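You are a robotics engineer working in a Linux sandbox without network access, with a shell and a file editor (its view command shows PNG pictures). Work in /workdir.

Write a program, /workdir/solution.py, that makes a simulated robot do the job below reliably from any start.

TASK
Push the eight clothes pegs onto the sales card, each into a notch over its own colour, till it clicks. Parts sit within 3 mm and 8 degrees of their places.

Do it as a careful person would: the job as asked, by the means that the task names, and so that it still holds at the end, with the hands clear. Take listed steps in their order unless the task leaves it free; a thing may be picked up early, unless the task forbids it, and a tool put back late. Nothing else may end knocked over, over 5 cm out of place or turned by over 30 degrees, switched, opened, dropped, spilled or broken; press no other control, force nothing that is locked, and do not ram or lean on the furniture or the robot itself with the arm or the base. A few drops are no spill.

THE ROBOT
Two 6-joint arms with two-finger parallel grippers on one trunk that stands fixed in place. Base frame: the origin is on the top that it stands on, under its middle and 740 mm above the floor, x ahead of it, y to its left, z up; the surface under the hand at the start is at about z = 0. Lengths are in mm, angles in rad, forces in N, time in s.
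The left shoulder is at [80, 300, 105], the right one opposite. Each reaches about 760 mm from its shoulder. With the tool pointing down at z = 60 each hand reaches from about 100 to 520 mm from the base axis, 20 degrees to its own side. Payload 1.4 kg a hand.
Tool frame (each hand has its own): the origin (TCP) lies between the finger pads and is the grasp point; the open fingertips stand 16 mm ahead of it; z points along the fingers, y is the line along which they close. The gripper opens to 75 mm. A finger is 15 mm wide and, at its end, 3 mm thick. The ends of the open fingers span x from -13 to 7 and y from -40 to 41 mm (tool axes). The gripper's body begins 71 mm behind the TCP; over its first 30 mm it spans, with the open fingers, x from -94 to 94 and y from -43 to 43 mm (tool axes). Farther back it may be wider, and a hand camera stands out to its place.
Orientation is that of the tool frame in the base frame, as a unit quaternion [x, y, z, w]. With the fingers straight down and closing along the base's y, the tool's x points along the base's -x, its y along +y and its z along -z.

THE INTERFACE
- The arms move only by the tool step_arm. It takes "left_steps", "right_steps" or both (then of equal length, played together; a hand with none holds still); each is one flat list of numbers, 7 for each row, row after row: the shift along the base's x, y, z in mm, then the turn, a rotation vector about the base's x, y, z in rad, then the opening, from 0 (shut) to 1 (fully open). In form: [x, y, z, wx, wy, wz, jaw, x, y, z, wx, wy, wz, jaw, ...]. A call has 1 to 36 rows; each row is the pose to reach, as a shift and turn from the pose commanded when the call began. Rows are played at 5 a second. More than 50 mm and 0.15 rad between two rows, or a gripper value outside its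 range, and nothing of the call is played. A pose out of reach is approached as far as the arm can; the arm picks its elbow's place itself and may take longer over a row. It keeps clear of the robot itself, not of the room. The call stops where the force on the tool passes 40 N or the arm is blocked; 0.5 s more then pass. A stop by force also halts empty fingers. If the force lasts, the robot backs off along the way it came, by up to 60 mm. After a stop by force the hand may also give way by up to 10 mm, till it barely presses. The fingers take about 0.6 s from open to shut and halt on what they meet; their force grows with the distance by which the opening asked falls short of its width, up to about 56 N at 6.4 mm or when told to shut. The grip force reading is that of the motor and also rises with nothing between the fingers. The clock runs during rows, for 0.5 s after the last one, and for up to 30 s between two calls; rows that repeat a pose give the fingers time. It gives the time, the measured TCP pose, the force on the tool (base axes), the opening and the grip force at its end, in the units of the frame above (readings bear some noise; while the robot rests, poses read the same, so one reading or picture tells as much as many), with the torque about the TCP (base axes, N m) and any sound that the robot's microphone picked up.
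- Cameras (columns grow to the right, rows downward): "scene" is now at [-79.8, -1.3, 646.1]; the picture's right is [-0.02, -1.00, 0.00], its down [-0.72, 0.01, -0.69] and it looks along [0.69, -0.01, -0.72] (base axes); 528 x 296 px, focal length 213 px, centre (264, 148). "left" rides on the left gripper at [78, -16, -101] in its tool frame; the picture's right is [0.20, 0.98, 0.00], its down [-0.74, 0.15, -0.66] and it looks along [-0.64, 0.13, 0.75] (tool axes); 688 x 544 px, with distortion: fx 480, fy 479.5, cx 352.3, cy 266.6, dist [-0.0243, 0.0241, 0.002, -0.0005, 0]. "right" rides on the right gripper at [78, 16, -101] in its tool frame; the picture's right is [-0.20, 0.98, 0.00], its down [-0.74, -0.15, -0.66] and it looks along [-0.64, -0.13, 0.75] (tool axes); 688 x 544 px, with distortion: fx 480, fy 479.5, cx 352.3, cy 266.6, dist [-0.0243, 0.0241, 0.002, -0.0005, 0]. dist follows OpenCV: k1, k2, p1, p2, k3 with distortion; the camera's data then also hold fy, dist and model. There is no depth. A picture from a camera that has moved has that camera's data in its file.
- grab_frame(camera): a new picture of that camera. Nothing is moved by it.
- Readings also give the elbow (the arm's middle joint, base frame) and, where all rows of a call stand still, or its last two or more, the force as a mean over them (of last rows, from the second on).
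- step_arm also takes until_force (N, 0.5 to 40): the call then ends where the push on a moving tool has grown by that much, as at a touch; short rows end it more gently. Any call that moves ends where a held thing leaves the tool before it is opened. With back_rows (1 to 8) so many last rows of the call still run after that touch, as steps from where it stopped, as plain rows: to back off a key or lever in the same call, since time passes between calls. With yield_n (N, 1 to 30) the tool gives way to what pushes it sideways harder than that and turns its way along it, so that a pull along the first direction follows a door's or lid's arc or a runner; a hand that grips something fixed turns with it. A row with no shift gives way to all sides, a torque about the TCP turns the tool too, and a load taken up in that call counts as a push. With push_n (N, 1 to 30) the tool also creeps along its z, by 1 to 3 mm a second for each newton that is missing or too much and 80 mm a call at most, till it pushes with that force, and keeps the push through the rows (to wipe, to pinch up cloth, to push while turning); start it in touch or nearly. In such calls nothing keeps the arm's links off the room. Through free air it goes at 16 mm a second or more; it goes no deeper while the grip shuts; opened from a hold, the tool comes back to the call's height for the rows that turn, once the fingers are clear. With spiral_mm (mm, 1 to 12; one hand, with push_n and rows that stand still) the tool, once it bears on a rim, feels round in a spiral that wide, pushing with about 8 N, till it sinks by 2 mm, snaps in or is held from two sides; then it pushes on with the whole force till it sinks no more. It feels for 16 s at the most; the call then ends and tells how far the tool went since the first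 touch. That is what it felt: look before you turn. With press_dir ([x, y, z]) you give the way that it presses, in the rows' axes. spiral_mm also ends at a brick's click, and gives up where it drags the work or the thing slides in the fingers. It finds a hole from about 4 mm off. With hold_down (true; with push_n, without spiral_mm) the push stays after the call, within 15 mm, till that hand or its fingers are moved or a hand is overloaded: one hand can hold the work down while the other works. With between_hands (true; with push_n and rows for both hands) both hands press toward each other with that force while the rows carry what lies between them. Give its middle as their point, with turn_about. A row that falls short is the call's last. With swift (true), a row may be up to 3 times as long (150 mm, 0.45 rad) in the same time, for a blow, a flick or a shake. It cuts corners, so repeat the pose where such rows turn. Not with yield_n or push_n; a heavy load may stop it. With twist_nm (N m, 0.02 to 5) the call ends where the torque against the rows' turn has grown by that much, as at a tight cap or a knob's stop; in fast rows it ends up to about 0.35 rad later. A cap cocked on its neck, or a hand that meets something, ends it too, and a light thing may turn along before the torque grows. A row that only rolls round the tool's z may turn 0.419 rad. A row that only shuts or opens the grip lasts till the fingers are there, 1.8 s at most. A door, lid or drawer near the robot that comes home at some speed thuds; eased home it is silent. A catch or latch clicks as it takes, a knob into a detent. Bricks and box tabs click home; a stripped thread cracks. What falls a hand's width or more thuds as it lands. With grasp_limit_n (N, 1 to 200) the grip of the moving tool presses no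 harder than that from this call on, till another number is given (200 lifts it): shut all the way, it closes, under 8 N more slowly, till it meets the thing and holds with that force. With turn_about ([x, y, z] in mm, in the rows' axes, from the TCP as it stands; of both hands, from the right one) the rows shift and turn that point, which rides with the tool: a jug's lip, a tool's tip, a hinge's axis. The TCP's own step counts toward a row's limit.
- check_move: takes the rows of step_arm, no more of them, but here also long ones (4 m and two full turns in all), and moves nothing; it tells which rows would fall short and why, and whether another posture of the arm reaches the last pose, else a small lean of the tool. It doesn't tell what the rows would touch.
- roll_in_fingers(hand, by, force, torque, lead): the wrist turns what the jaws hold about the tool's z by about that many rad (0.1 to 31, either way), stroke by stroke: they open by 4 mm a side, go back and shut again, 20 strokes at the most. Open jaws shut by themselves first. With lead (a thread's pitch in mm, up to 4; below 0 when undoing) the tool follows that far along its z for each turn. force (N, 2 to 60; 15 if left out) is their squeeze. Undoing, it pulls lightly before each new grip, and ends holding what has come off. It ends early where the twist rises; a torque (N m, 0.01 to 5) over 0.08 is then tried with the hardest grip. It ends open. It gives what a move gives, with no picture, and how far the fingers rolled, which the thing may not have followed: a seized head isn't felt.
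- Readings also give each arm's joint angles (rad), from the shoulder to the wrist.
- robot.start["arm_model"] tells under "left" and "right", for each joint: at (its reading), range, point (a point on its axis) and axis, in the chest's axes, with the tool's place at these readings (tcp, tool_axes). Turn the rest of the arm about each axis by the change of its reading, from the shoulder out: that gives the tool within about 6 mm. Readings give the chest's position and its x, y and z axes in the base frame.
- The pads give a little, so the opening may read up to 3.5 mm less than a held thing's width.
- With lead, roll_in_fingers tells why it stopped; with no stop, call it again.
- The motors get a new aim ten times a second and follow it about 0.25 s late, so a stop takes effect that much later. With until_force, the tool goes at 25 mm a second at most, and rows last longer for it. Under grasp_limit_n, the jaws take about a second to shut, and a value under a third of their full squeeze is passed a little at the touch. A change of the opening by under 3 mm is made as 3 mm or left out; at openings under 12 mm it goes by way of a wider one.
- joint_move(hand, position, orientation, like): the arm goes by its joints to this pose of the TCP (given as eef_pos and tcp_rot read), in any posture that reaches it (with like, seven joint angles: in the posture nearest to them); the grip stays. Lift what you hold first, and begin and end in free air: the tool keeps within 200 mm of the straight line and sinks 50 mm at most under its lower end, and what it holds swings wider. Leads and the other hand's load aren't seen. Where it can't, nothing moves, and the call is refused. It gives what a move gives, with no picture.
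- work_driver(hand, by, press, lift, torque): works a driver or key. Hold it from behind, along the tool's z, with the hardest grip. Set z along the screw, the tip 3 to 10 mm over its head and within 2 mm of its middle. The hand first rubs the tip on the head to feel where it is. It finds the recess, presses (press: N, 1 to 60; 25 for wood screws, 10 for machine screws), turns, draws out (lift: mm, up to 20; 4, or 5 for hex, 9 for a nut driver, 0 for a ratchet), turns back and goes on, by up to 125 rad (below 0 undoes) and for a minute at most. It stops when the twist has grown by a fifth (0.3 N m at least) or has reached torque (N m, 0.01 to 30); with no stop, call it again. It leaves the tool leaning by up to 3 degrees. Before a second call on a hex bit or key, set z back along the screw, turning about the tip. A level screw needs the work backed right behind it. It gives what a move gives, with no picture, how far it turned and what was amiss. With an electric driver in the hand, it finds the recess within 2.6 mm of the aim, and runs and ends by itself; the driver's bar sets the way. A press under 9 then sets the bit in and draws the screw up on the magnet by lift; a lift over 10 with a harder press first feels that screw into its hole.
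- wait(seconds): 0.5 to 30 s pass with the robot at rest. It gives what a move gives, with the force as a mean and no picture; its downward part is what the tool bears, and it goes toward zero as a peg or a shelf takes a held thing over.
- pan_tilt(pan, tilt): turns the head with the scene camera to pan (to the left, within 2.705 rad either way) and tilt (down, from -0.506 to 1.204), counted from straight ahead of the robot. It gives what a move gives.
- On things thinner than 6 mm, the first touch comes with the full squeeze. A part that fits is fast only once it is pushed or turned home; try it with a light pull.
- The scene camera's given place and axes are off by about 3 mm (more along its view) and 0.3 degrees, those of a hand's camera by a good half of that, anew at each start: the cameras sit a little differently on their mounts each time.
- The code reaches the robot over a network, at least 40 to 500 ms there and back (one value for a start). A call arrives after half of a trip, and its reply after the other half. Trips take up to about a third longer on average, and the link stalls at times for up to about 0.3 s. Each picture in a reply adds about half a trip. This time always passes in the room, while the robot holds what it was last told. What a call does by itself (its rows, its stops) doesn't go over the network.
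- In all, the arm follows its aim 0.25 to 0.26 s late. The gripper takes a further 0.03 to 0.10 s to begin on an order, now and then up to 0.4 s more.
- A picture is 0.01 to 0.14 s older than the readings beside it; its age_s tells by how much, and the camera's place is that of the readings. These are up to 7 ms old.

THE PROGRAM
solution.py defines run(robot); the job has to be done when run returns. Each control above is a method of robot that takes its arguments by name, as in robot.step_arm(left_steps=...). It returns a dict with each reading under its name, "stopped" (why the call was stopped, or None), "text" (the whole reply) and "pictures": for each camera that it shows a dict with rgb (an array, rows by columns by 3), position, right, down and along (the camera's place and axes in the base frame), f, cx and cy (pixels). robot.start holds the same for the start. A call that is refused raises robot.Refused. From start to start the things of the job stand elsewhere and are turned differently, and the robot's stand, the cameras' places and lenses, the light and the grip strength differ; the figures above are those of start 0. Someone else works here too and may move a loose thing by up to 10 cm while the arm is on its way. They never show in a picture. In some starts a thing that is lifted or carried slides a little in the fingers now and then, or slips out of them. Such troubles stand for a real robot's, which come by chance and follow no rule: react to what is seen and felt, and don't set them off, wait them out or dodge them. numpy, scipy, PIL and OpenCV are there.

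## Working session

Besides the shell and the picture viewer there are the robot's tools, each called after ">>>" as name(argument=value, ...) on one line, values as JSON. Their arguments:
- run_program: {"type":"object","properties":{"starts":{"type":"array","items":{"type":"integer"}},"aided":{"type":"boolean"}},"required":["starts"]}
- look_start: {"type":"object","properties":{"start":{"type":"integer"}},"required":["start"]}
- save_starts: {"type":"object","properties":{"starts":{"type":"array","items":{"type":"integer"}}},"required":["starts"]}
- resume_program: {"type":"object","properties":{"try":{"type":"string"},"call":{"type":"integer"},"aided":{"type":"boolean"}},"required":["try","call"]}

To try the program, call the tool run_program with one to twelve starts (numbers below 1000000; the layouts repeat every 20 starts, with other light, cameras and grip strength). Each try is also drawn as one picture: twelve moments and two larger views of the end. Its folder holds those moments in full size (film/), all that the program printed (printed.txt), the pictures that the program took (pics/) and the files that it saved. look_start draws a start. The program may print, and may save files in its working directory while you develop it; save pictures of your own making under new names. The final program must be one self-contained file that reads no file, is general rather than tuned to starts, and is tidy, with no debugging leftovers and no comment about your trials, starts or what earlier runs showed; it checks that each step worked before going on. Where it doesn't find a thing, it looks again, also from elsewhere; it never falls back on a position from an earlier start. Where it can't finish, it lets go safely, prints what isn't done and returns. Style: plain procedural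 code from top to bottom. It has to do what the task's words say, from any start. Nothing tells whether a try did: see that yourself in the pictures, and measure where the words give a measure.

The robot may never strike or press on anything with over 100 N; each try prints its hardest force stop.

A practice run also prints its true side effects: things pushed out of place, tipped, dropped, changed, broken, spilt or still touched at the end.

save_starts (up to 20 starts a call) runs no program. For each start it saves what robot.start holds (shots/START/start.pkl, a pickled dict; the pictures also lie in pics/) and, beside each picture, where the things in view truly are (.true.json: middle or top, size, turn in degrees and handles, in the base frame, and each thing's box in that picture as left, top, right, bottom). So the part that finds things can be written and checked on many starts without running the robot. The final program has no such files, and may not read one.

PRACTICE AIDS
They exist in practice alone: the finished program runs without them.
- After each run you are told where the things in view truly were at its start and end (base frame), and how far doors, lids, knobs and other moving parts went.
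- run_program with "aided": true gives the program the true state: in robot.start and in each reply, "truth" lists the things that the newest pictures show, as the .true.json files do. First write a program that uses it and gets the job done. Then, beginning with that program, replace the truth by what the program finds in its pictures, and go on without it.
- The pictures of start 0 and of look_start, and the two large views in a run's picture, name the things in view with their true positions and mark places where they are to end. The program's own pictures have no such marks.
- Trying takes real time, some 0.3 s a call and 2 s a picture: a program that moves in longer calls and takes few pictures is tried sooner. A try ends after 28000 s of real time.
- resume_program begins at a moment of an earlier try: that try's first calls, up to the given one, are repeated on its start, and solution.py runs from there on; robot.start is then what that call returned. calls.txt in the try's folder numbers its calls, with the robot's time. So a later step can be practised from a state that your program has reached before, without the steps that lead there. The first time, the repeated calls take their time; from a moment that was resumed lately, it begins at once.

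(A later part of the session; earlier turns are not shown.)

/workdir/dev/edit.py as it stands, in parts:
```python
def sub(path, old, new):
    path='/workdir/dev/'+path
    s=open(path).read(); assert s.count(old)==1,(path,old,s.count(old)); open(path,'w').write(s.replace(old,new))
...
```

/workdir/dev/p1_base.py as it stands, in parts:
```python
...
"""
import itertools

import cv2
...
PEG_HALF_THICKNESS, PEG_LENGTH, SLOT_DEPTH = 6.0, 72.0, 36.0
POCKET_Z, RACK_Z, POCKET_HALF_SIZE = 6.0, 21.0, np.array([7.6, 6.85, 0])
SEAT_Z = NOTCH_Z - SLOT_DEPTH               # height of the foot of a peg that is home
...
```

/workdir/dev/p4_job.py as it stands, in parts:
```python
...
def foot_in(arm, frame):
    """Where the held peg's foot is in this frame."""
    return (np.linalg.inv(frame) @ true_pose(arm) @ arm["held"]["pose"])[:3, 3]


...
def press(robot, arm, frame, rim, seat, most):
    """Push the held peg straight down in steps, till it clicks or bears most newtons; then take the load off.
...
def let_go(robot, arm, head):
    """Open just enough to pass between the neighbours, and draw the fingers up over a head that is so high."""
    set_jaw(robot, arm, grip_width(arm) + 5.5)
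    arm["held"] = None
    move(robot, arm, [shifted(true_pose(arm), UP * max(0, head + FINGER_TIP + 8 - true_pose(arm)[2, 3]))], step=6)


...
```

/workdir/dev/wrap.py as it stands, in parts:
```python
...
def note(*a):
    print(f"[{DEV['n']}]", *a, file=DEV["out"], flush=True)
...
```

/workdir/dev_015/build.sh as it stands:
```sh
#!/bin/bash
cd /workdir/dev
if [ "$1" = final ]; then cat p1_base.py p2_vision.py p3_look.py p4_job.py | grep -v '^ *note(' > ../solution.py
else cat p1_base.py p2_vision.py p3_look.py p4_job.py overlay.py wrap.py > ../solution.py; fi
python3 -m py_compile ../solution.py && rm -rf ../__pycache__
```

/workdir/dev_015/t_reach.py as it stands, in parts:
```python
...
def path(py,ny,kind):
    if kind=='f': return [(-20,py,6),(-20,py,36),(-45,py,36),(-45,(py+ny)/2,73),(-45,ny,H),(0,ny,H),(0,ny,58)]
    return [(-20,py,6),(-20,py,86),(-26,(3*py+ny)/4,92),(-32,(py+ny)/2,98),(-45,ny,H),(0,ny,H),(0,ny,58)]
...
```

```bash
cd /workdir; cat dev/p4_job.py
```

```text
# ---------------------------------------------------------------- planning

def on_card(card, x, y, z):
    """The pose of an upright peg with its foot at this point of the card's frame."""
    return card["pose"] @ pose([x, y, z])


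def closes_across(grip):
    """Whether the fingers close on the peg's flat sides; else they close on its front and back."""
    return abs(grip[1, 1]) > 0.7


def clearance(grip):
    """How far the hand has to rise from this grip for its fingertips to be clear of the pegs' heads."""
    return PEG_LENGTH + 14 + FINGER_TIP - grip[2, 3]


def carry_path(card, peg, notch, grip):
    """The peg's way: out of its pocket, along behind the other pegs, and round the card's end to face its notch."""
    x, y, _ = apply(np.linalg.inv(card["pose"]), peg["pose"][:3, 3])
    z, end = POCKET_Z + clearance(grip), np.sign(y) * CARD_HALF_LENGTH
    corners = [(x + 26, y, z), (x + 26, 1.4 * end, z), (LANE_X, 1.1 * end, z + 15), (LANE_X, NOTCH_Y[notch], HOVER_Z)]
    return [shifted(peg["pose"], clearance(grip) * UP)] + [on_card(card, *corner) for corner in corners]


def best_grip(arm, card, peg, notch):
    """The grip that takes this peg to this notch most freely: (score, the tool's pose in the peg's frame).

    Each kind of grip has a cost, a lean and a heading. The hand is turned to close on
    the peg's front and back only on its own side of the card, where its camera then stays off the card.
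    A peg or a grip that has failed once costs more.
    """
    own_side = arm["side"] * (peg["pose"][1, 3] - card["pose"][1, 3]) > 0
    headings = {0: 0, -90 * arm["side"]: 0.03} if own_side else {0: 0.04}
    kinds = [(cost + 0.0002 * (lean - 17) ** 2, lean, heading)
             for heading, cost in headings.items() for lean in range(2, 35, 4)]
    best = (-1.0, None)
    for cost, lean, heading in sorted(kinds):
        grip = pose(GRIP_POINT, tool_axes(lean, heading))
        for change in (difference(failed, peg["pose"] @ grip) for failed in arm["failed_picks"]):
            if np.linalg.norm(change[3:]) < 20:
                cost += 0.08 if np.linalg.norm(change[:3]) < 0.1 else 0.04
        way = [peg["pose"], *carry_path(card, peg, notch, grip)]
        way = [place @ grip for place in way + [on_card(card, 0, NOTCH_Y[notch], z) for z in (HOVER_Z, SEAT_Z)]]
        room = min(0.16, shoulder_gap(arm, way) / 200)
        for tool in way[::-1]:
            if room > 0 and room - cost > best[0]:
                room = min(room, solve_joints(arm, tool)[1])
        if room > 0 and room - cost > best[0]:
            best = (room - cost, grip)
    return best


def choose(arms, bench, notch):
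    """Share the pegs of this notch's colour out among its free notches; gives peg, arm and grip for this one."""
    card = bench["card"]
    pegs = [peg for peg in bench["loose"] if peg["colour"] == card["colours"][notch]]
    notches = [notch] + [other for other, colour in enumerate(card["colours"])
                         if colour == card["colours"][notch] and other != notch and other not in bench["placed"]]
    ways = {}
    for (i, peg), place in itertools.product(enumerate(pegs), notches):
        ways[i, place] = max(((*best_grip(arm, card, peg, place), arm) for arm in arms), key=lambda way: way[0])
    orders = itertools.permutations(range(len(pegs)), min(len(pegs), len(notches)))
    order = max(orders, key=lambda order: sorted(ways[pair][0] for pair in zip(order, notches)))
    if order and ways[order[0], notch][1] is not None:
        _, grip, arm = ways[order[0], notch]
        return pegs[order[0]], arm, grip
    return None


# ---------------------------------------------------------------- the steps of the job

def park(robot, arm):
    """Swing the arm out to its side, clear of the work, the other arm and the head's view."""
    if not arm["parked"]:
        swing(robot, arm, pose([230, 540 * arm["side"], 180], tool_axes(20, 58 * arm["side"])))
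        arm["parked"] = True


def survey(robot, arms, bench):
    """Find the card and the pegs that aren't on it, turning the head elsewhere while something is missing."""
    for arm in arms:
        park(robot, arm)
        forget_errors(arm)
    bench["loose"] = []
    for pan, tilt in ((0, 1.0), (0, 0.8), (0.4, 1.1), (-0.4, 1.1), (0, 0.55)):
        robot.pan_tilt(pan=pan, tilt=tilt)
        picture = take_picture(robot, "scene")
        bench["card"] = bench["card"] or find_card(picture)
        for peg in find_pegs(picture, bench["card"]) if bench["card"] else []:
            if all(np.linalg.norm(peg["pose"][:3, 3] - known["pose"][:3, 3]) > 20 for known in bench["loose"]):
                bench["loose"].append(peg)
        if len(bench["loose"]) + len(bench["placed"]) >= len(NOTCH_Y):
            break
    require(bench["card"], "the card isn't in sight")


def scene(bench):
    return [bench["card"], *bench["loose"], *bench["placed"].values()]


def neighbours(bench, peg):
    return [other for other in bench["loose"] if np.linalg.norm(other["pose"][:3, 3] - peg["pose"][:3, 3]) < 140]


def look_at_card(picture, arm, bench, reach):
    seen = look(picture, arm, [bench["card"]], scene(bench), reach)
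    if seen:
        bench["card"]["cov"] = spread((0.01, 0.15, 0.01), 0.01)
    return seen


def learn_errors(robot, arm, bench, notch, grip):
    """Teach the arm's error model by a first look at the card, from farther back if need be."""
    for back, reach in ((10, 24), (35, 32)):
        swing(robot, arm, on_card(bench["card"], LANE_X - back, NOTCH_Y[notch], HOVER_Z) @ grip)
        if look_at_card(take_picture(robot, arm["name"]), arm, bench, reach):
            return
    raise StepFailed("the hand's camera doesn't show the card")


def look_at_peg(robot, arm, bench, peg, grip, height, reach):
    """From so high above the grip, fit the peg and its neighbours. Tells whether the peg was seen."""
    goal = shifted(peg["pose"] @ grip, height * UP)
    move(robot, arm, [goal], step=12)
    settle(robot, arm, goal, within=(2, 2, 3))
    near = neighbours(bench, peg)
    look(take_picture(robot, arm["name"]), arm, near, scene(bench), reach)
    for other in filter(fits_well, near):
        other["cov"] = spread((0.7, 0.7, 1.5), (1.5, 1.5, 0.3))
    return fits_well(peg)


def pick(robot, arm, bench, peg, grip):
    """Take a peg by its head, still in its pocket."""
    width, above = 2 * (PEG_HALF_THICKNESS if closes_across(grip) else PEG_PROFILE[:, 0].max()), clearance(grip)
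    arm["jaw"] = width + 20
    swing(robot, arm, shifted(peg["pose"] @ grip, (above + 5) * UP))
    for views in ([(above, 20), (0, 4)], [(above + 30, 30), (above, 12), (0, 4)]):
        seen = all(look_at_peg(robot, arm, bench, peg, grip, *view) for view in views)
        if seen:
            break
    require(seen, "the hand's camera doesn't show the peg")
    settle(robot, arm, peg["pose"] @ grip)
    held = np.linalg.inv(true_pose(arm)) @ peg["pose"]
    set_jaw(robot, arm, 0)
    note("gripped", grip_width(arm), difference(np.linalg.inv(held), grip))
    require(width - 3.5 < grip_width(arm) < width + 1.5, "the fingers didn't close on the peg")
    arm["held"] = {"colour": peg["colour"], "pose": held, "expected": held, "astride": False}
    arm["clicked"] = False
    bench["loose"] = [other for other in bench["loose"] if other is not peg]


def carrying(arm, place):
    """The tool's pose that puts the held peg at this place."""
    return place @ np.linalg.inv(arm["held"]["pose"])


def foot_in(arm, frame):
    """Where the held peg's foot is in this frame."""
    return (np.linalg.inv(frame) @ true_pose(arm) @ arm["held"]["pose"])[:3, 3]


def look_with_peg(robot, arm, bench, reach):
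    """Look at the held peg and at the card. Tells whether the card was seen."""
    require(grip_width(arm) > PEG_HALF_THICKNESS, "the peg slipped out of the fingers")
    picture = take_picture(robot, arm["name"])
    check_held(picture, arm, scene(bench))
    return look_at_card(picture, arm, bench, reach)


def line_up(robot, arm, bench, x, y):
    """Bring the held peg over its notch, by what the hand's camera shows of both."""
    place = on_card(bench["card"], x, y, HOVER_Z)
    move(robot, arm, [carrying(arm, place)], step=8)
    for _ in range(3):
        settle(robot, arm, carrying(arm, place))
        look_with_peg(robot, arm, bench, 4)
        miss = foot_in(arm, bench["card"]["pose"]) - [x, y, HOVER_Z]
        note("hover miss", miss)
        if np.abs(miss[:2]).max() < 1.0:
            return
    settle(robot, arm, carrying(arm, place))


def press(robot, arm, frame, rim, seat, most):
    """Push the held peg straight down in steps, till it clicks or bears most newtons; then take the load off.

    The joints are springs, so each is told to go beyond its place by what its share of the load needs.
    Tells whether the peg has entered, that is, was stopped between the heights rim and seat of the frame.
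    """
    aim = command = read_pose(arm)
    line = foot_in(arm, frame)

    def push(height, load):
        nonlocal command
        angles = solve_joints(arm, shifted(aim, UP * (height - aim[2, 3])))[0]
        levers = kinematics(arm, angles)[1][5]
        change = difference(kinematics(arm, angles - load * levers / STIFFNESS)[0], command)
        command = nudged(command, change)
        count = int(max(np.linalg.norm(change[3:]) / 15, np.linalg.norm(change[:3]) / 0.05)) + 2
        play(robot, arm, [change * min(1, (i + 1) / count) for i in range(count + 2)])
        return load + (read_pose(arm)[2, 3] - height) / (levers ** 2 / STIFFNESS).sum()

    give = (kinematics(arm, joint_angles(arm))[1][5] ** 2 / STIFFNESS).sum()      # mm a newton
    load, entered = 0.0, False
    for _ in range(40):
        load = max(0.0, push(read_pose(arm)[2, 3] - np.clip(3 * give, 5, 8), load))
        reading, foot = arm["reading"], foot_in(arm, frame) + load * FLEX * UP
        felt = reading.get(arm["name"] + "_mean force", reading[arm["name"] + "_force"])[2]
        note("push", foot_in(arm, frame), round(load, 1), reading.get(arm["name"] + "_mean force"))
        entered |= arm["clicked"] or (load > 6 and seat - 4 < foot[2] < rim - 7)
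        missed = (load > 5 and foot[2] > rim - 5) or foot[2] < seat - 8
        if arm["clicked"] or reading["stopped"] or missed or max(load, felt - 3) > most:
            break
        if load < 8:
            aim = shifted(aim, frame[:3, :3] @ ((line - foot) * [0.6 * (foot[2] > rim), 0.6, 0]))
    if not reading["stopped"]:
        push(read_pose(arm)[2, 3] + load * FLEX, 0)
    note("unload", "clicked" if arm["clicked"] else "stuck" if entered else "missed", foot_in(arm, frame), arm["reading"][arm["name"] + "_force"])
    return entered


def put_on_card(robot, arm, bench, notch):
    """From in front of its notch, set the held peg astride the card and push it till it clicks.

    A peg that is astride isn't pulled up again, since the card would come out of its holder with it.
    """
    card, y = bench["card"], NOTCH_Y[notch]
    card["cov"] = spread((0.01, 1, 0.01), 0.01)
    if not look_with_peg(robot, arm, bench, 16):
        move(robot, arm, [carrying(arm, on_card(card, LANE_X - 25, y, HOVER_Z))], step=10)
        require(look_with_peg(robot, arm, bench, 20), "the hand's camera doesn't show the card")
    move(robot, arm, [carrying(arm, on_card(card, -20, y, HOVER_Z))], step=10)
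    look_with_peg(robot, arm, bench, 4)
    for aside in (1, 3.5, -1.5, 1, 6, -4, 2, -0.5, 4.5, -2.5):
        line_up(robot, arm, bench, aside, y)
        note("enter", aside)
        arm["held"]["astride"] = press(robot, arm, card["pose"], NOTCH_Z, SEAT_Z, 26)
        if arm["held"]["astride"]:
            break
        move(robot, arm, [shifted(true_pose(arm), UP * (HOVER_Z + 4 - foot_in(arm, card["pose"])[2]))], step=6)
    require(arm["held"]["astride"], "the peg doesn't go onto the card")
    for along in (0, 3, -3):
        if not arm["clicked"]:
            look_with_peg(robot, arm, bench, 6)
            slide = y + along - foot_in(arm, card["pose"])[1]
            note("* slide", slide)
            move(robot, arm, [shifted(true_pose(arm), card["pose"][:3, 1] * np.clip(slide, -7, 7))], step=2)
            press(robot, arm, card["pose"], NOTCH_Z, SEAT_Z, 33)


def let_go(robot, arm, head):
    """Open just enough to pass between the neighbours, and draw the fingers up over a head that is so high."""
    set_jaw(robot, arm, grip_width(arm) + 5.5)
    arm["held"] = None
    move(robot, arm, [shifted(true_pose(arm), UP * max(0, head + FINGER_TIP + 8 - true_pose(arm)[2, 3]))], step=6)


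def leave_on_card(robot, arm, bench, notch):
    """Let go of the peg on the card, step back, and look whether it stands in its place."""
    card, place = bench["card"], on_card(bench["card"], 0, NOTCH_Y[notch], SEAT_Z)
    peg = bench["placed"][notch] = {"colour": arm["held"]["colour"], "pose": place, "home": arm["clicked"]}
    let_go(robot, arm, max(foot_in(arm, card["pose"])[2], SEAT_Z) + PEG_LENGTH)
    arm["jaw"] = 60
    move(robot, arm, [shifted(true_pose(arm), card["pose"][:3, 0] * LANE_X)], step=15)
    picture = take_picture(robot, arm["name"])
    card["cov"] = spread((0.01, 1, 0.01), 0.01)
    look_at_card(picture, arm, bench, 10)
    peg.update(cov=spread(1, (0.5, 1, 5)), floor=TEETH_Z)
    mount = np.linalg.inv(read_pose(arm)) @ picture["pose"]
    fit(picture, true_pose(arm), spread(1e-3, 1e-3), mount, [peg], scene(bench) + fingers(arm, true_pose(arm)))
    miss = difference(peg["pose"], place)
    note("seated", peg["seen"], np.degrees(miss[:3]), miss[3:])
    if fits_well(peg):
        peg["home"] &= np.linalg.norm(miss[3:]) < 3
    else:
        peg["pose"] = place


def put_back(robot, arm, bench, peg, way):
    """Carry the held peg back along its way, and feel for its pocket."""
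    foot = foot_in(arm, np.eye(4))
    nearest = np.argmin([np.linalg.norm(place[:2, 3] - foot[:2]) for place in way])
    move(robot, arm, [shifted(true_pose(arm), UP * max(0, way[nearest][2, 3] - foot[2]))], step=8)
    move(robot, arm, [carrying(arm, place) for place in way[nearest::-1]], step=15)
    picture = take_picture(robot, arm["name"])
    check_held(picture, arm, scene(bench))
    look(picture, arm, neighbours(bench, peg), scene(bench), 6)
    for x, y in sorted(itertools.product((0, 3, -3), 1.3 * np.arange(-3, 4)), key=np.linalg.norm):
        settle(robot, arm, carrying(arm, shifted(peg["pose"], [x, y, RACK_Z - POCKET_Z + 6])))
        note("enter", y)
        if press(robot, arm, peg["pose"], RACK_Z - POCKET_Z, 0, 8):
            break
    note("* put back", y, foot_in(arm, peg["pose"]))
    let_go(robot, arm, RACK_Z + PEG_LENGTH)


def fill_notch(robot, arms, bench, notch):
    """Fetch a peg for this notch and push it on. Whatever goes wrong, the hand ends empty and clear."""
    card, choice = bench["card"], choose(arms, bench, notch)
    if not choice:
        print(f"Notch {notch + 1}: no {COLOURS[card['colours'][notch]]} peg is in sight and within reach")
        return
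    peg, arm, grip = choice
    note("=====", notch, arm["name"], peg["pose"][:3, 3], "A" if closes_across(grip) else "B", np.degrees(np.arccos(-grip[2, 2])).round())
    for other in arms:
        if other is not arm:
            park(robot, other)
    arm["parked"] = False
    try:
        if not arm["error"].any():
            learn_errors(robot, arm, bench, notch, grip)
        pick(robot, arm, bench, peg, grip)
        lifted, *rest = carry_path(card, peg, notch, grip)
        move(robot, arm, [carrying(arm, lifted)], step=8)
        check_held(take_picture(robot, arm["name"]), arm, scene(bench))
        move(robot, arm, [carrying(arm, place) for place in rest])
        put_on_card(robot, arm, bench, notch)
    except StepFailed as trouble:
        print(f"Notch {notch + 1}: {trouble}")
        note("FAILED", trouble)
        arm["failed_picks"].append(peg["pose"] @ grip)
    if not arm["held"] or grip_width(arm) < PEG_HALF_THICKNESS:
        let_go(robot, arm, SEAT_Z + PEG_LENGTH)
    elif arm["held"]["astride"]:
        leave_on_card(robot, arm, bench, notch)
    else:
        put_back(robot, arm, bench, peg, carry_path(card, peg, notch, grip))


def fill_card(robot, arms, bench):
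    """Work through the notches colour by colour. After a failure, look at everything anew and try again."""
    for arm in arms:
        x, y, z = read_pose(arm)[:3, 3]
        move(robot, arm, [pose([x - 30, y, max(z, 165)], tool_axes(12, 0))])
    survey(robot, arms, bench)
    note(bench["card"]["pose"][:3, 3], bench["card"]["colours"], len(bench["loose"]))
    for notch in np.argsort(bench["card"]["colours"], kind="stable"):
        for _ in range(3):
            fill_notch(robot, arms, bench, notch)
            if notch in bench["placed"]:
                break
            survey(robot, arms, bench)
    for arm in arms:
        park(robot, arm)


def run(robot):
    arms = [new_arm(robot.start, name) for name in ("left", "right")]
    bench = {"card": None, "loose": [], "placed": {}}
    try:
        fill_card(robot, arms, bench)
    except StepFailed as trouble:
        print("Can't go on:", trouble)
        note("FAILED", trouble)
    undone = [notch + 1 for notch in range(len(NOTCH_Y)) if not bench["placed"].get(notch, {}).get("home")]
    print(f"Not done: notches {undone}, counted from the left." if undone else "All eight pegs have clicked home.")
```

```bash
cd /workdir; cat dev/p2_vision.py; cat dev/p3_look.py; cat dev/edit.py; cat dev/wrap.py; cat dev/overlay.py; cat dev/s.sh dev/pp.sh
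```

```text
# ---------------------------------------------------------------- pictures

def take_picture(robot, camera):
    picture = dict(robot.grab_frame(camera=camera)["pictures"][camera])
    axes = np.array([picture["right"], picture["down"], picture["along"]]).T
    picture["pose"] = pose(picture["position"], Rotation.from_matrix(axes).as_matrix())
    picture["image"] = np.asarray(picture["rgb"], np.float32)
    picture["labels"] = colour_labels(cv2.GaussianBlur(picture["image"], (0, 0), 0.7))
    return picture


def colour_labels(image, palest_yellow=0.55):
    hue, saturation, value = cv2.split(cv2.cvtColor(image / 255, cv2.COLOR_RGB2HSV))
    labels = np.full(hue.shape, OTHER, np.int8)
    labels[(saturation < 0.35) & (value > 0.45)] = WHITE
    labels[((hue < 20) | (hue > 335)) & (saturation > 0.45) & (value > 0.16)] = 0
    # Yellow is told from the racks' wood by a few degrees of hue, whatever the camera's colour cast.
    tint = hue - 8 * (saturation - 0.6)
    wood = tint[(np.abs(tint - 33) < 6) & (np.abs(saturation - 0.55) < 0.15) & (value > 0.3)]
    limit = np.median(np.r_[wood, np.full(300, 34.5)]) + 5
    labels[(tint > limit) & (hue < 66) & (saturation > palest_yellow) & (value > 0.25)] = 1
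    labels[(hue > 85) & (hue < 170) & (saturation > 0.4) & (value > 0.15)] = 2
    labels[(hue > 190) & (hue < 240) & (saturation > 0.45) & (value > 0.2)] = 3
    return labels


def project(picture, camera, points):
    local = (points - camera[:3, 3]) @ camera[:3, :3]
    depth = np.maximum(local[..., 2], 1.0)
    x, y = local[..., 0] / depth, local[..., 1] / depth
    k1, k2, p1, p2, k3 = picture.get("dist", np.zeros(5))
    r2 = np.minimum(x * x + y * y, 2.0)
    gain = 1 + r2 * (k1 + r2 * (k2 + r2 * k3))
    u = x * gain + 2 * p1 * x * y + p2 * (r2 + 2 * x * x)
    v = y * gain + 2 * p2 * x * y + p1 * (r2 + 2 * y * y)
    return np.stack([picture["f"] * u + picture["cx"], picture.get("fy", picture["f"]) * v + picture["cy"]], -1)


def lookup(table, pixels):
    u, v = np.rint(pixels[..., 0]).astype(int), np.rint(pixels[..., 1]).astype(int)
    height, width = table.shape
    inside = (u >= 0) & (v >= 0) & (u < width) & (v < height)
    return np.where(inside, table[v.clip(0, height - 1), u.clip(0, width - 1)], OUTSIDE)


def sample(picture, pixels):
    pixels = pixels.astype(np.float32)
    return cv2.remap(picture["image"], pixels[..., 0], pixels[..., 1], cv2.INTER_LINEAR,
                     borderMode=cv2.BORDER_REPLICATE)


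# ---------------------------------------------------------------- the view from the head

def colour_spots(picture, height):
    """The coloured spots of the head's picture, drawn onto the level plane at this height (2 mm a cell)."""
    x, y = np.meshgrid(np.arange(20.0, 560, 2), np.arange(-620.0, 620, 2), indexing="ij")
    points = np.stack([x, y, np.full(x.shape, height)], -1)
    pixels = project(picture, picture["pose"], points)
    labels = colour_labels(sample(picture, pixels), palest_yellow=0.68)
    labels[lookup(picture["labels"], pixels) == OUTSIDE] = OUTSIDE
    spots = []
    for colour in range(4):
        mask = cv2.morphologyEx(np.uint8(labels == colour), cv2.MORPH_OPEN, np.ones((3, 3), np.uint8))
        count, parts = cv2.connectedComponents(mask)
        for index in range(1, count):
            part = parts == index
            rim = cv2.dilate(np.uint8(part), np.ones((13, 13), np.uint8)).astype(bool) & ~part
            spots.append({"colour": colour, "middle": points[part].mean(0), "area": 4.0 * part.sum(),
                          "points": points[part], "on_paper": (labels[rim] == WHITE).mean()})
    return spots


def find_card(picture):
    """The card is a row of eight colour patches at the notches' spacing."""
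    spots = [s for s in colour_spots(picture, (PATCH_LOW + NOTCH_Z) / 2) if s["area"] > 100]
    best, card = 4.0, None
    for first, last in itertools.permutations(spots, 2):
        line = first["middle"] - last["middle"]
        if line[1] < 0 or abs(np.linalg.norm(line) - 2 * NOTCH_Y[0]) > 10:
            continue
        line /= np.linalg.norm(line)
        places = (first["middle"] + last["middle"]) / 2 + NOTCH_Y[:, None] * line
        row = [min(spots, key=lambda s: np.linalg.norm(s["middle"] - place)) for place in places]
        middles = np.array([s["middle"] for s in row])
        miss = np.linalg.norm(middles - places, axis=1).mean()
        if miss < best and np.mean([s["on_paper"] for s in row]) > 0.1:
            line = NOTCH_Y @ middles
            axes = turn(UP * np.arctan2(-line[0], line[1]))
            best = miss
            card = {"pose": pose(middles.mean(0) * [1, 1, 0] + axes[:, 0], axes),
                    "colours": [s["colour"] for s in row], "cov": None}
    return card


def find_pegs(picture, card):
    """Pegs that stand in the racks: coloured spots beside the card that aren't printed on paper."""
    pegs = []
    for spot in colour_spots(picture, (RACK_Z + POCKET_Z + PEG_LENGTH) / 2 + 4):
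        behind, along, _ = apply(np.linalg.inv(card["pose"]), spot["middle"])
        beside_card = CARD_HALF_LENGTH + 20 < abs(along) < 450 and behind < 100
        if 250 < spot["area"] < 2500 and spot["on_paper"] < 0.12 and beside_card:
            foot = np.r_[spot["middle"][:2], POCKET_Z]
            pegs.append({"colour": spot["colour"], "pose": pose(foot, card["pose"][:3, :3]),
                         "cov": spread((0.7, 0.7, 2), (4, 3, 0.3)), "floor": RACK_Z})
    return pegs


# ---------------------------------------------------------------- the view from a hand

def patch_edges(card):
    """Points on the borders of the patches: place, direction along, direction outward, colour."""
    rows = []
    for y, colour in zip(NOTCH_Y, card["colours"]):
        for sign, z in ((-1, PATCH_LOW), (1, NOTCH_Z)):
            for height in np.linspace(PATCH_LOW + 2, NOTCH_Z - 2, 12):
                rows.append((-1, y + sign * PATCH_WIDTH / 2, height, 0, 0, 1, 0, sign, 0, colour))
            for offset in np.linspace(-9, 9, 8):
                rows.append((-1, y + offset, z, 0, 1, 0, 0, 0, sign, colour))
    return np.array(rows)


def peg_ring():
    """The corners of a peg's profile, in order round it."""
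    x, z = np.r_[PEG_PROFILE, PEG_PROFILE[::-1] * [-1, 1]].T
    return np.c_[x, np.zeros(len(x)), z]


def peg_edges(peg, eye):
    """Points on a peg's outline as seen from eye (in its own frame), in the form of patch_edges."""
    corners, across = peg_ring(), np.array([0.0, 1, 0])
    sides = np.roll(corners, -1, 0) - corners
    lengths = np.linalg.norm(sides, axis=1)
    sides = sides / lengths[:, None]
    normals = np.cross(across, sides)
    faces_eye = ((eye - corners) * normals).sum(1) > 0
    rows = []
    for i, corner in enumerate(corners):
        for sign in (-1, 1):
            if faces_eye[i] != (sign * eye[1] > PEG_HALF_THICKNESS) and i < len(corners) - 1:
                count = max(2, int(lengths[i] / 2))
                for share in (np.arange(count) + 0.5) / count:
                    place = corner + sides[i] * lengths[i] * share + sign * PEG_HALF_THICKNESS * across
                    rows.append((*place, *sides[i], *(normals[i] + sign * across), peg["colour"]))
        if faces_eye[i] != faces_eye[i - 1]:
            for y in np.linspace(-4.5, 4.5, 8):
                rows.append((*(corner + y * across), *across, *(normals[i] + normals[i - 1]), peg["colour"]))
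    rows = [row for row in rows if peg["pose"][2, 3] + row[2] > peg.get("floor", -np.inf) + 2]
    # Shadow or gloss may take the colour off the head's top, so that it ends at a nearer edge.
    if abs(eye[0]) > abs(eye[1]):
        front, along, tops = np.array([np.sign(eye[0]), 0, 0]), across, PEG_PROFILE[-2:]
    else:
        front, along, tops = np.sign(eye[1]) * across, np.array([1.0, 0, 0]), [(PEG_HALF_THICKNESS, PEG_LENGTH)]
    for (out, z), offset in itertools.product(tops, np.linspace(-3.5, 3.5, 5)):
        rows.append((*(out * front + z * UP + offset * along), *along, *UP, peg["colour"]))
    if peg.get("floor") == RACK_Z:
        rim = front * POCKET_HALF_SIZE + (RACK_Z - POCKET_Z) * UP
        rows += [(*(rim + offset * along), *along, *-UP, peg["colour"]) for offset in np.linspace(-4, 4, 10)]
    return np.array(rows)


def body_corners(thing):
    if "corners" in thing:
        return thing["corners"]
    if "colours" in thing:
        return np.array(list(itertools.product((-1, 1), (-CARD_HALF_LENGTH, CARD_HALF_LENGTH), (HOLDER_Z, TEETH_Z))))
    return np.r_[peg_ring() + [0, PEG_HALF_THICKNESS, 0], peg_ring() - [0, PEG_HALF_THICKNESS, 0]]


def fingers(arm, tool):
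    """The two fingers as wedges, for what they hide."""
    inner = grip_width(arm) / 2
    sections = ((FINGER_TIP, (-5, 5), 4), (-60, (-28, 22), 26))
    return [{"pose": tool, "corners": np.array([(x, side * (inner + y), z) for z, xs, thickness in sections
                                                for x in xs for y in (0.7, thickness)])} for side in (-1, 1)]


def hidden_by(thing, eye, points):
    """Which points lie behind the hull of this thing, seen from eye."""
    planes = ConvexHull(apply(thing["pose"], body_corners(thing))).equations
    outside = planes[:, :3] @ eye + planes[:, 3] - 0.7
    closing = (points - eye) @ planes[:, :3].T + 1e-9
    crossing = -outside / closing
    enter = np.where(closing < 0, crossing, 0).max(1)
    leave = np.where(closing > 0, crossing, 1).min(1)
    return enter < np.minimum(leave, 1)


def outline(picture, camera, thing, others):
    """The edge points of a thing that this picture can show, with their pixels and outward normals."""
    eye, frame = camera[:3, 3], thing["pose"]
    is_card = "colours" in thing
    rows = patch_edges(thing) if is_card else peg_edges(thing, apply(np.linalg.inv(frame), eye))
    points = apply(frame, rows[:, :3])
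    pixels = project(picture, camera, points)
    along = project(picture, camera, apply(frame, rows[:, :3] + 0.1 * rows[:, 3:6])) - pixels
    outward = project(picture, camera, apply(frame, rows[:, :3] + 0.1 * rows[:, 6:9])) - pixels
    normals = along[:, ::-1] * [1, -1] / (np.linalg.norm(along, axis=1)[:, None] + 1e-9)
    normals *= np.sign((normals * outward).sum(1))[:, None]
    shown = (points - eye) @ camera[:3, 2] > 30
    for other in others:
        if other is not thing:
            shown &= ~hidden_by(other, eye, points)
    return {"points": points[shown], "pixels": pixels[shown], "normals": normals[shown],
            "colours": rows[shown, 9].astype(int), "on_white": is_card}


def measure_edges(picture, edges, reach):
    """How far along its normal each edge point's colour really ends (pixels), and where that was found.

    Also gives where it could be found at all: not off the picture, nor against the same colour.
    """
    pixels, normals = edges["pixels"][:, None], edges["normals"][:, None]
    steps = np.arange(-reach - 3, reach + 4.0)
    labels = lookup(picture["labels"], pixels + steps[:, None] * normals)
    inside = labels == edges["colours"][:, None]
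    beyond = labels == WHITE if edges["on_white"] else ~inside
    ends = (inside[:, :-5] & inside[:, 1:-4] & inside[:, 2:-3] & ~inside[:, 3:-2]
            & (beyond[:, 4:-1] | beyond[:, 5:]) & (labels[:, 5:] != OUTSIDE))
    places = steps[2:-3] + 0.5
    offsets = places[np.where(ends, np.abs(places), np.inf).argmin(1)]
    for _ in range(2):
        strip = sample(picture, pixels + (offsets[:, None] + np.arange(-3.5, 4, 0.5))[..., None] * normals)
        inner, outer = strip[:, :3].mean(1), strip[:, -3:].mean(1)
        contrast = ((inner - outer) ** 2).sum(1) + 1e-6
        share = ((strip[:, 2:-2] - outer[:, None]) * (inner - outer)[:, None]).sum(2) / contrast[:, None]
        offsets = offsets + (share.clip(-0.1, 1.1).sum(1) - 5.5) * 0.5
    return offsets, ends.any(1) & (contrast > 25 ** 2), ~inside.all(1) & (labels != OUTSIDE).all(1)


def agreement(picture, camera, edges, points):
    """For each candidate set of edge points, how many have their colour inside and not outside.

    Points off the picture count half, so that a candidate gains nothing by coming into view.
    """
    pixels = project(picture, camera, points)
    inner = lookup(picture["labels"], pixels - 5 * edges["normals"])
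    outer = lookup(picture["labels"], pixels + 5 * edges["normals"])
    beyond = outer == WHITE if edges["on_white"] else outer != edges["colours"]
    return np.where((inner == OUTSIDE) | (outer == OUTSIDE), 0.5, (inner == edges["colours"]) & beyond).sum(-1)


def best_shift(picture, camera, things, others, reach):
    """The shift of these things, up to reach mm, with which they cover their colours best."""
    across = np.arange(-reach, reach + 0.1, 2.0)
    grid = np.array(np.meshgrid(across, across, np.linspace(-reach, reach, 5) * 0.7)).reshape(3, -1).T
    shifts, score = grid @ camera[:3, :3].T, -3.0 * (grid ** 2).sum(1) / reach ** 2
    for thing in things:
        edges = outline(picture, camera, thing, others)
        edges = {key: value if key == "on_white" else value[::2] for key, value in edges.items()}
        score = score + agreement(picture, camera, edges, edges["points"] + shifts[:, None])
    return shifts[score.argmax()]


def fit(picture, tool, tool_cov, mount, things, others):
    """Fit the tool's pose and those of the things (where they have a covariance) to the picture.

    The things' poses are changed in place, and each gets "seen": how many of its edge points fit,
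    and how many were in view. Gives the change of the tool's pose and its covariance.
    """
    loose = [thing for thing in things if thing["cov"] is not None]
    column = {id(thing): 6 + 6 * i for i, thing in enumerate(loose)}
    before = [thing.get("expected", thing["pose"]) for thing in loose]
    prior = np.linalg.inv(block_diag(tool_cov, *[thing["cov"] for thing in loose]))
    state = np.concatenate([picture.pop("guess", np.zeros(6))]
                           + [difference(thing["pose"], old) for thing, old in zip(loose, before)])
    for reach in (14, 12, 9, 6, 4, 3, 3, 3):
        hand = nudged(tool, state[:6])
        camera = hand @ mount
        normal_matrix, gradient = prior.copy(), -prior @ state
        for thing in things:
            edges = outline(picture, camera, thing, others)
            thing["seen"] = (0, 0)
            if not len(edges["points"]):
                continue
            offsets, found, in_view = measure_edges(picture, edges, reach)
            thing["seen"] = (int((found & (np.abs(offsets) < 1.5)).sum()), int(in_view.sum()))
            moved = project(picture, camera, edges["points"][:, None] + 0.1 * np.eye(3)) - edges["pixels"][:, None]
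            slope = (moved * edges["normals"][:, None]).sum(2) / 0.1
            rows = np.zeros((len(slope), len(state)))
            rows[:, :6] = -np.c_[np.cross(edges["points"] - hand[:3, 3], slope), slope]
            if id(thing) in column:
                first = column[id(thing)]
                rows[:, first:first + 6] = np.c_[np.cross(edges["points"] - thing["pose"][:3, 3], slope), slope]
            noise = 0.6 if edges["on_white"] else 1.5
            weights = found / (1 + (offsets / (reach / 4)) ** 2) / noise ** 2
            normal_matrix += rows.T @ (rows * weights[:, None])
            gradient += rows.T @ (offsets * weights)
        state = state + np.linalg.solve(normal_matrix, gradient)
        for thing, old in zip(loose, before):
            thing["pose"] = nudged(old, state[column[id(thing)]:column[id(thing)] + 6])
    return state[:6], np.linalg.inv(normal_matrix)[:6, :6]


def fits_well(thing):
    fitting, in_view = thing["seen"]
    return fitting >= 16 and fitting >= 0.45 * in_view


def look(picture, arm, things, scene, reach):
    """Fit these things in a picture from the hand; where they fit, learn from it where the hand truly is."""
    tool, basis = true_pose(arm), error_basis(arm, joint_angles(arm))
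    mount = np.linalg.inv(read_pose(arm)) @ picture["pose"]
    arm["error_cov"][6:12, 6:12] += spread(0.25, 0.7)
    cov = basis @ arm["error_cov"] @ basis.T
    picture["guess"] = np.r_[0, 0, 0, -best_shift(picture, tool @ mount, things, scene, reach)]
    hand = nudged(tool, picture["guess"])
    in_hand = fingers(arm, hand) + ([dict(arm["held"], pose=hand @ arm["held"]["pose"])] if arm["held"] else [])
    before = [thing["pose"] for thing in things]
    change, cov_after = fit(picture, tool, cov, mount, things, scene + in_hand)
    if not any(fits_well(thing) for thing in things):
        for thing, old in zip(things, before):
            thing["pose"] = old
        return False
    gain = arm["error_cov"] @ basis.T @ np.linalg.inv(cov)
    arm["error"] = arm["error"] + gain @ change
    arm["error_cov"] += gain @ (cov_after - cov) @ gain.T
    return True


def in_the_open(arm, scene):
    """Whether the held peg's lower half shows clearly: nothing is before it, and nothing of its colour behind."""
    tool, colour, card = true_pose(arm), arm["held"]["colour"], scene[0]
    eye = apply(tool, arm["camera"])
    points = apply(tool @ arm["held"]["pose"], np.array(list(itertools.product((-9, 0, 9), (-8, 0, 8), (-5, 10, 25)))))
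    patch = np.array(list(itertools.product((-1, 1), (-PATCH_WIDTH / 2, PATCH_WIDTH / 2), (PATCH_LOW, NOTCH_Z))))
    alike = [peg for peg in scene[1:] if peg["colour"] == colour]
    alike += [{"pose": card["pose"], "corners": patch + [0, y, 0]}
              for y, printed in zip(NOTCH_Y, card["colours"]) if printed == colour]
    return not (any(hidden_by(thing, eye, points).any() for thing in scene)
                or any(hidden_by(thing, eye, eye + 5 * (points - eye)).any() for thing in alike))


def check_held(picture, arm, scene):
    """Fit the held peg anew where it shows clearly, since it may slide or turn between the pads."""
    if not in_the_open(arm, scene):
        return
    held, hand = arm["held"], np.eye(4)
    mount = np.linalg.inv(read_pose(arm)) @ picture["pose"]
    grip = held["expected"]
    turning = np.r_[0, 1, 0, np.cross([0, 1, 0], grip[:3, 3])] * np.radians(1)
    sliding = np.r_[0, 0, 0, grip[:3, 2]]
    peg = dict(held, cov=spread((1, 0.1, 1), (1, 1.5, 1)) + 3 ** 2 * np.outer(turning, turning)
               + np.outer(sliding, sliding))
    fit(picture, hand, spread(1e-3, 1e-3), mount, [peg], fingers(arm, hand))
    note("held", fits_well(peg), peg["seen"], np.degrees(difference(peg["pose"], held["pose"])[:3]), difference(peg["pose"], held["pose"])[3:])
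    if fits_well(peg):
        held["pose"] = peg["pose"]


def sub(path, old, new):
    path='/workdir/dev/'+path
    s=open(path).read(); assert s.count(old)==1,(path,old,s.count(old)); open(path,'w').write(s.replace(old,new))
def between(path, a, b, new):
    path='/workdir/dev/'+path
    s=open(path).read(); i=s.index(a); j=s.index(b,i) if b else len(s); open(path,'w').write(s[:i]+new+s[j:])


# ================================================================ DEV ONLY
import pickle
np.set_printoptions(precision=1, suppress=True, linewidth=250)
DEV = {"n": 0, "log": [], "truth": None, "card": None, "out": open("notes.txt", "w")}
def note(*a):
    print(f"[{DEV['n']}]", *a, file=DEV["out"], flush=True)
class Logged:
    def __init__(self, robot):
        self.robot, self.start, self.Refused = robot, robot.start, robot.Refused
    def __getattr__(self, name):
        f = getattr(self.robot, name)
        def call(**kw):
            r = f(**kw); DEV["n"] += 1
            if r.get("truth"): DEV["truth"] = r["truth"]
            extra = [k for k in r["text"].split("\n") if k and not k.startswith(("left_", "right_", "left joints", "right joints", "time_s", "chest", "head pan", "taken", "stops so far"))]
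            if r.get("stopped") or extra: note(name, "STOPPED:", r.get("stopped"), extra)
            return r
        return call
_run, _look, _check_held = run, look, check_held
def true_peg(near):
    T = DEV["truth"]
    if not T: return ""
    c = [t for t in T if t["name"] == "sales card"]
    if c: DEV["card"] = np.array(c[0]["centre"]) * [1, 1, 0]
    ps = [t for t in T if t["name"] == "clothes peg"]
    if not ps or DEV["card"] is None: return ""
    t = min(ps, key=lambda t: np.linalg.norm(np.array(t["centre"]) - DEV["card"] - near))
    return f"true {np.array(t['centre']) - DEV['card']} tilt {t['tilt']} yaw {t['yaw']}"
def keep(what):
    kind, picture, arm, *rest = what
    small = {k: v for k, v in picture.items() if k not in ("rgb", "image", "labels")}
    small["jpg"] = cv2.imencode(".jpg", np.asarray(picture["rgb"]), [cv2.IMWRITE_JPEG_QUALITY, 97, cv2.IMWRITE_JPEG_SAMPLING_FACTOR, cv2.IMWRITE_JPEG_SAMPLING_FACTOR_444])[1]
    arm = dict(arm, reading={k: v for k, v in arm["reading"].items() if k not in ("pictures", "truth")})
    pickle.dump((small, arm, *rest, DEV["truth"]), open(f"in_{DEV['n']:03d}_{kind}.pkl", "wb"))
def look(picture, arm, things, scene, reach):
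    before = true_pose(arm)
    keep(("look", picture, arm, things, scene, reach))
    ok = _look(picture, arm, things, scene, reach)
    tool = true_pose(arm); ch = difference(tool, before)
    DEV["cardpose"] = scene[0]["pose"]
    extra = ""
    held = [dict(arm["held"], pose=tool @ arm["held"]["pose"])] if arm["held"] else []
    if held:
        c = apply(np.linalg.inv(scene[0]["pose"]) @ held[0]["pose"], np.array([0, 0, 36.]))
        extra = f"held centre {c} {true_peg(c)}"
    note("look", arm["name"], ok, [t["seen"] for t in things], np.degrees(ch[:3]), ch[3:], extra)
    cam = tool @ np.linalg.inv(read_pose(arm)) @ picture["pose"]
    im = overlay(picture, cam, things + held, scene + held + fingers(arm, tool))
    cv2.putText(im, str(DEV["n"]), (10, 30), 0, 1, (255, 255, 0), 2)
    cv2.imwrite(f"ov_{DEV['n']:03d}.jpg", im[..., ::-1])
    return ok
def check_held(picture, arm, scene):
    keep(("held", picture, arm, scene))
    _check_held(picture, arm, scene)
def run(robot):
    if robot.start.get("truth"): DEV["truth"] = robot.start["truth"]; true_peg(np.zeros(3))
    _run(Logged(robot))
def overlay(picture, camera, things, others):
    im=np.asarray(picture['rgb']).copy()
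    for t in things:
        e=outline(picture,camera,t,others)
        if not len(e['pixels']): continue
        off,found,_=measure_edges(picture,e,3)
        for p,o,f in zip(e['pixels'],off,found):
            c=(255,255,255) if f and abs(o)<1.5 else (255,0,255)
            cv2.circle(im,(int(round(p[0])),int(round(p[1]))),1,c,-1)
    return np.ascontiguousarray(np.rot90(im,2))
#!/bin/bash
cd /workdir; python3 dev/summ.py "$@" | sed -E 's/CLICKED/C/g; s/ nolook[0-9/]*/ -/g; s/!step_arm STOPPED: //g; s/the commanded pose is now the measured one//g; s/\(the readings are from after the stop\)//g; s/stopped in row [0-9]+ \([a-z]+ hand\): the force on the tool passed its limit at ([0-9]+) N[^[]*\[[^!]{0,130}( C n| STUCK| MISSED)/F\1\2/g; s/( \* clamp \[[^]]*\])+/ clamp/g; s/( \* shoulder [0-9.]+)+/ shoulder/g; s/ seat([0-9/]+)\([^)]*\)/ s\1/g' | cut -c1-${W:-420}
#!/bin/bash
# pp.sh run first last : compact push log
awk -v a=$2 -v b=$3 '{n=substr($1,2)+0} n>=a && n<=b' /workdir/runs/$1/notes.txt | grep -v "settle\|hover miss" | sed -E 's/ +/ /g; s/\[ /[/g; s/ \]/]/g; s/^\[[0-9]+\] push (\[[^]]*\]) ([0-9.]+) \[.*, (-?[0-9]+)\.[0-9]*\]/P\1\2/; s/true$//' | awk '/^P/{printf "%s ", substr($0,2); p=1; next} {if(p)print ""; p=0; print substr($0,1,170)}'
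```

```bash
cd /workdir/dev; cat > /tmp/e1.py <<'EOF'
import sys; sys.path.insert(0,'/workdir/dev')
from edit import *
sub('p4_job.py','''    Tells whether the peg has entered, that is, was stopped between the heights rim and seat of the frame.
''','''    Tells whether the peg has entered, that is, began to bear between the heights rim and seat of the frame.
''')
sub('p4_job.py','''    load, entered = 0.0, False
''','''    load, bearing = 0.0, []
''')
sub('p4_job.py','''        entered |= arm["clicked"] or (load > 6 and seat - 4 < foot[2] < rim - 7)
''','''        if load > 6 and foot[2] < rim - 7:
            bearing.append(foot[2])
''')
sub('p4_job.py','''    note("unload", "clicked" if arm["clicked"] else "stuck" if entered else "missed", foot_in(arm, frame), arm["reading"][arm["name"] + "_force"])
    return entered
''','''    note("unload", "clicked" if arm["clicked"] else "stuck" if bearing and bearing[0] > seat - 1 else "missed", foot_in(arm, frame), arm["reading"][arm["name"] + "_force"], np.array(bearing[:1]))
    return arm["clicked"] or bool(bearing) and bearing[0] > seat - 1
''')
sub('p4_job.py','RACK_Z - POCKET_Z, 0, 8):','RACK_Z - POCKET_Z, -4, 8):')
sub('p4_job.py','''{"colour": arm["held"]["colour"], "pose": place, "home": arm["clicked"]}
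    let_go(robot, arm, max(foot_in(arm, card["pose"])[2], SEAT_Z) + PEG_LENGTH)
''','''{"colour": arm["held"]["colour"], "pose": place}
    let_go(robot, arm, max(foot_in(arm, card["pose"])[2], SEAT_Z) + PEG_LENGTH)
    peg["home"] = arm["clicked"]
''')
sub('p4_job.py','''        peg["home"] &= np.linalg.norm(miss[3:]) < 3
''','''        peg["home"] &= (np.abs(miss[3:]) < (3, 3, 6)).all()
''')
sub('p4_job.py','''def run(robot):
''','''def set_down(robot, arm):
    """Lower the held peg onto what lies under it, and let go."""
    with contextlib.suppress(StepFailed):
        press(robot, arm, np.eye(4), 0, 0, 8)
        let_go(robot, arm, foot_in(arm, np.eye(4))[2] + PEG_LENGTH)


def run(robot):
''')
sub('p4_job.py','''        note("FAILED", trouble)
    undone''','''        note("FAILED", trouble)
        for arm in arms:
            if arm["held"]:
                set_down(robot, arm)
    undone''')
sub('p1_base.py','import itertools\n','import contextlib\nimport itertools\n')
EOF
python3 /tmp/e1.py && ./build.sh; cat ../shots/0/pics/*scene*.true.json | head -c 1500; echo; ls ../runs | tail -12; df -h /workdir | tail -1
```

```text
{"time_s": 0.0, "things": [{"name": "clothes peg", "centre": [240.0, 234.0, 42.0], "size": [12.0, 16.0, 72.0], "yaw": -90.0, "tilt": 0, "foot_top_z": [6.0, 78.0], "box": [179, 202, 189, 215]}, {"name": "clothes peg", "centre": [240.0, -192.0, 42.0], "size": [12.0, 16.0, 72.0], "yaw": -90.0, "tilt": 0, "foot_top_z": [6.0, 78.0], "box": [320, 200, 328, 213]}, {"name": "clothes peg", "centre": [240.0, 318.0, 42.0], "size": [12.0, 16.0, 72.0], "yaw": -90.0, "tilt": 0, "foot_top_z": [6.0, 78.0], "box": [150, 203, 162, 216]}, {"name": "clothes peg", "centre": [240.0, -318.0, 42.0], "size": [12.0, 16.0, 72.0], "yaw": -90.0, "tilt": 0, "foot_top_z":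 [6.0, 78.0], "box": [359, 200, 371, 213]}, {"name": "clothes peg", "centre": [240.0, 276.0, 42.0], "size": [12.0, 16.0, 72.0], "yaw": -90.0, "tilt": 0, "foot_top_z": [6.0, 78.0], "box": [164, 202, 175, 216]}, {"name": "clothes peg", "centre": [240.0, 192.0, 42.0], "size": [12.0, 16.0, 72.0], "yaw": -90.0, "tilt": 0, "foot_top_z": [6.0, 78.0], "box": [193, 202, 202, 215]}, {"name": "clothes peg", "centre": [240.0, -276.0, 42.0], "size": [12.0, 16.0, 72.0], "yaw": -90.0, "tilt": 0, "foot_top_z": [6.0, 78.0], "box": [346, 200, 356, 213]}, {"name": "clothes peg", "centre": [240.0, -234.0, 42.0], "size": [12.0, 16.0, 72.0], "yaw": -90.0, "tilt": 0, "foot_top_z": [6.0, 78.0], "box": [333, 200, 342, 213]}, {"name": "leaflet", "centre": [538.0, -126.0, 133.0], "size": [420.0, 193.0, 265.0], "yaw": -82.0, "tilt": 0, "foot_top_z": [0.0, 265.0], "bo
021_start22
021_start34
022_start40
022_start41
022_start42
022_start43
022_start46
022_start48
022_start49
022_start50
022_start54
022_start56
/dev/vda        252G  3.3G   78G   5% /
```

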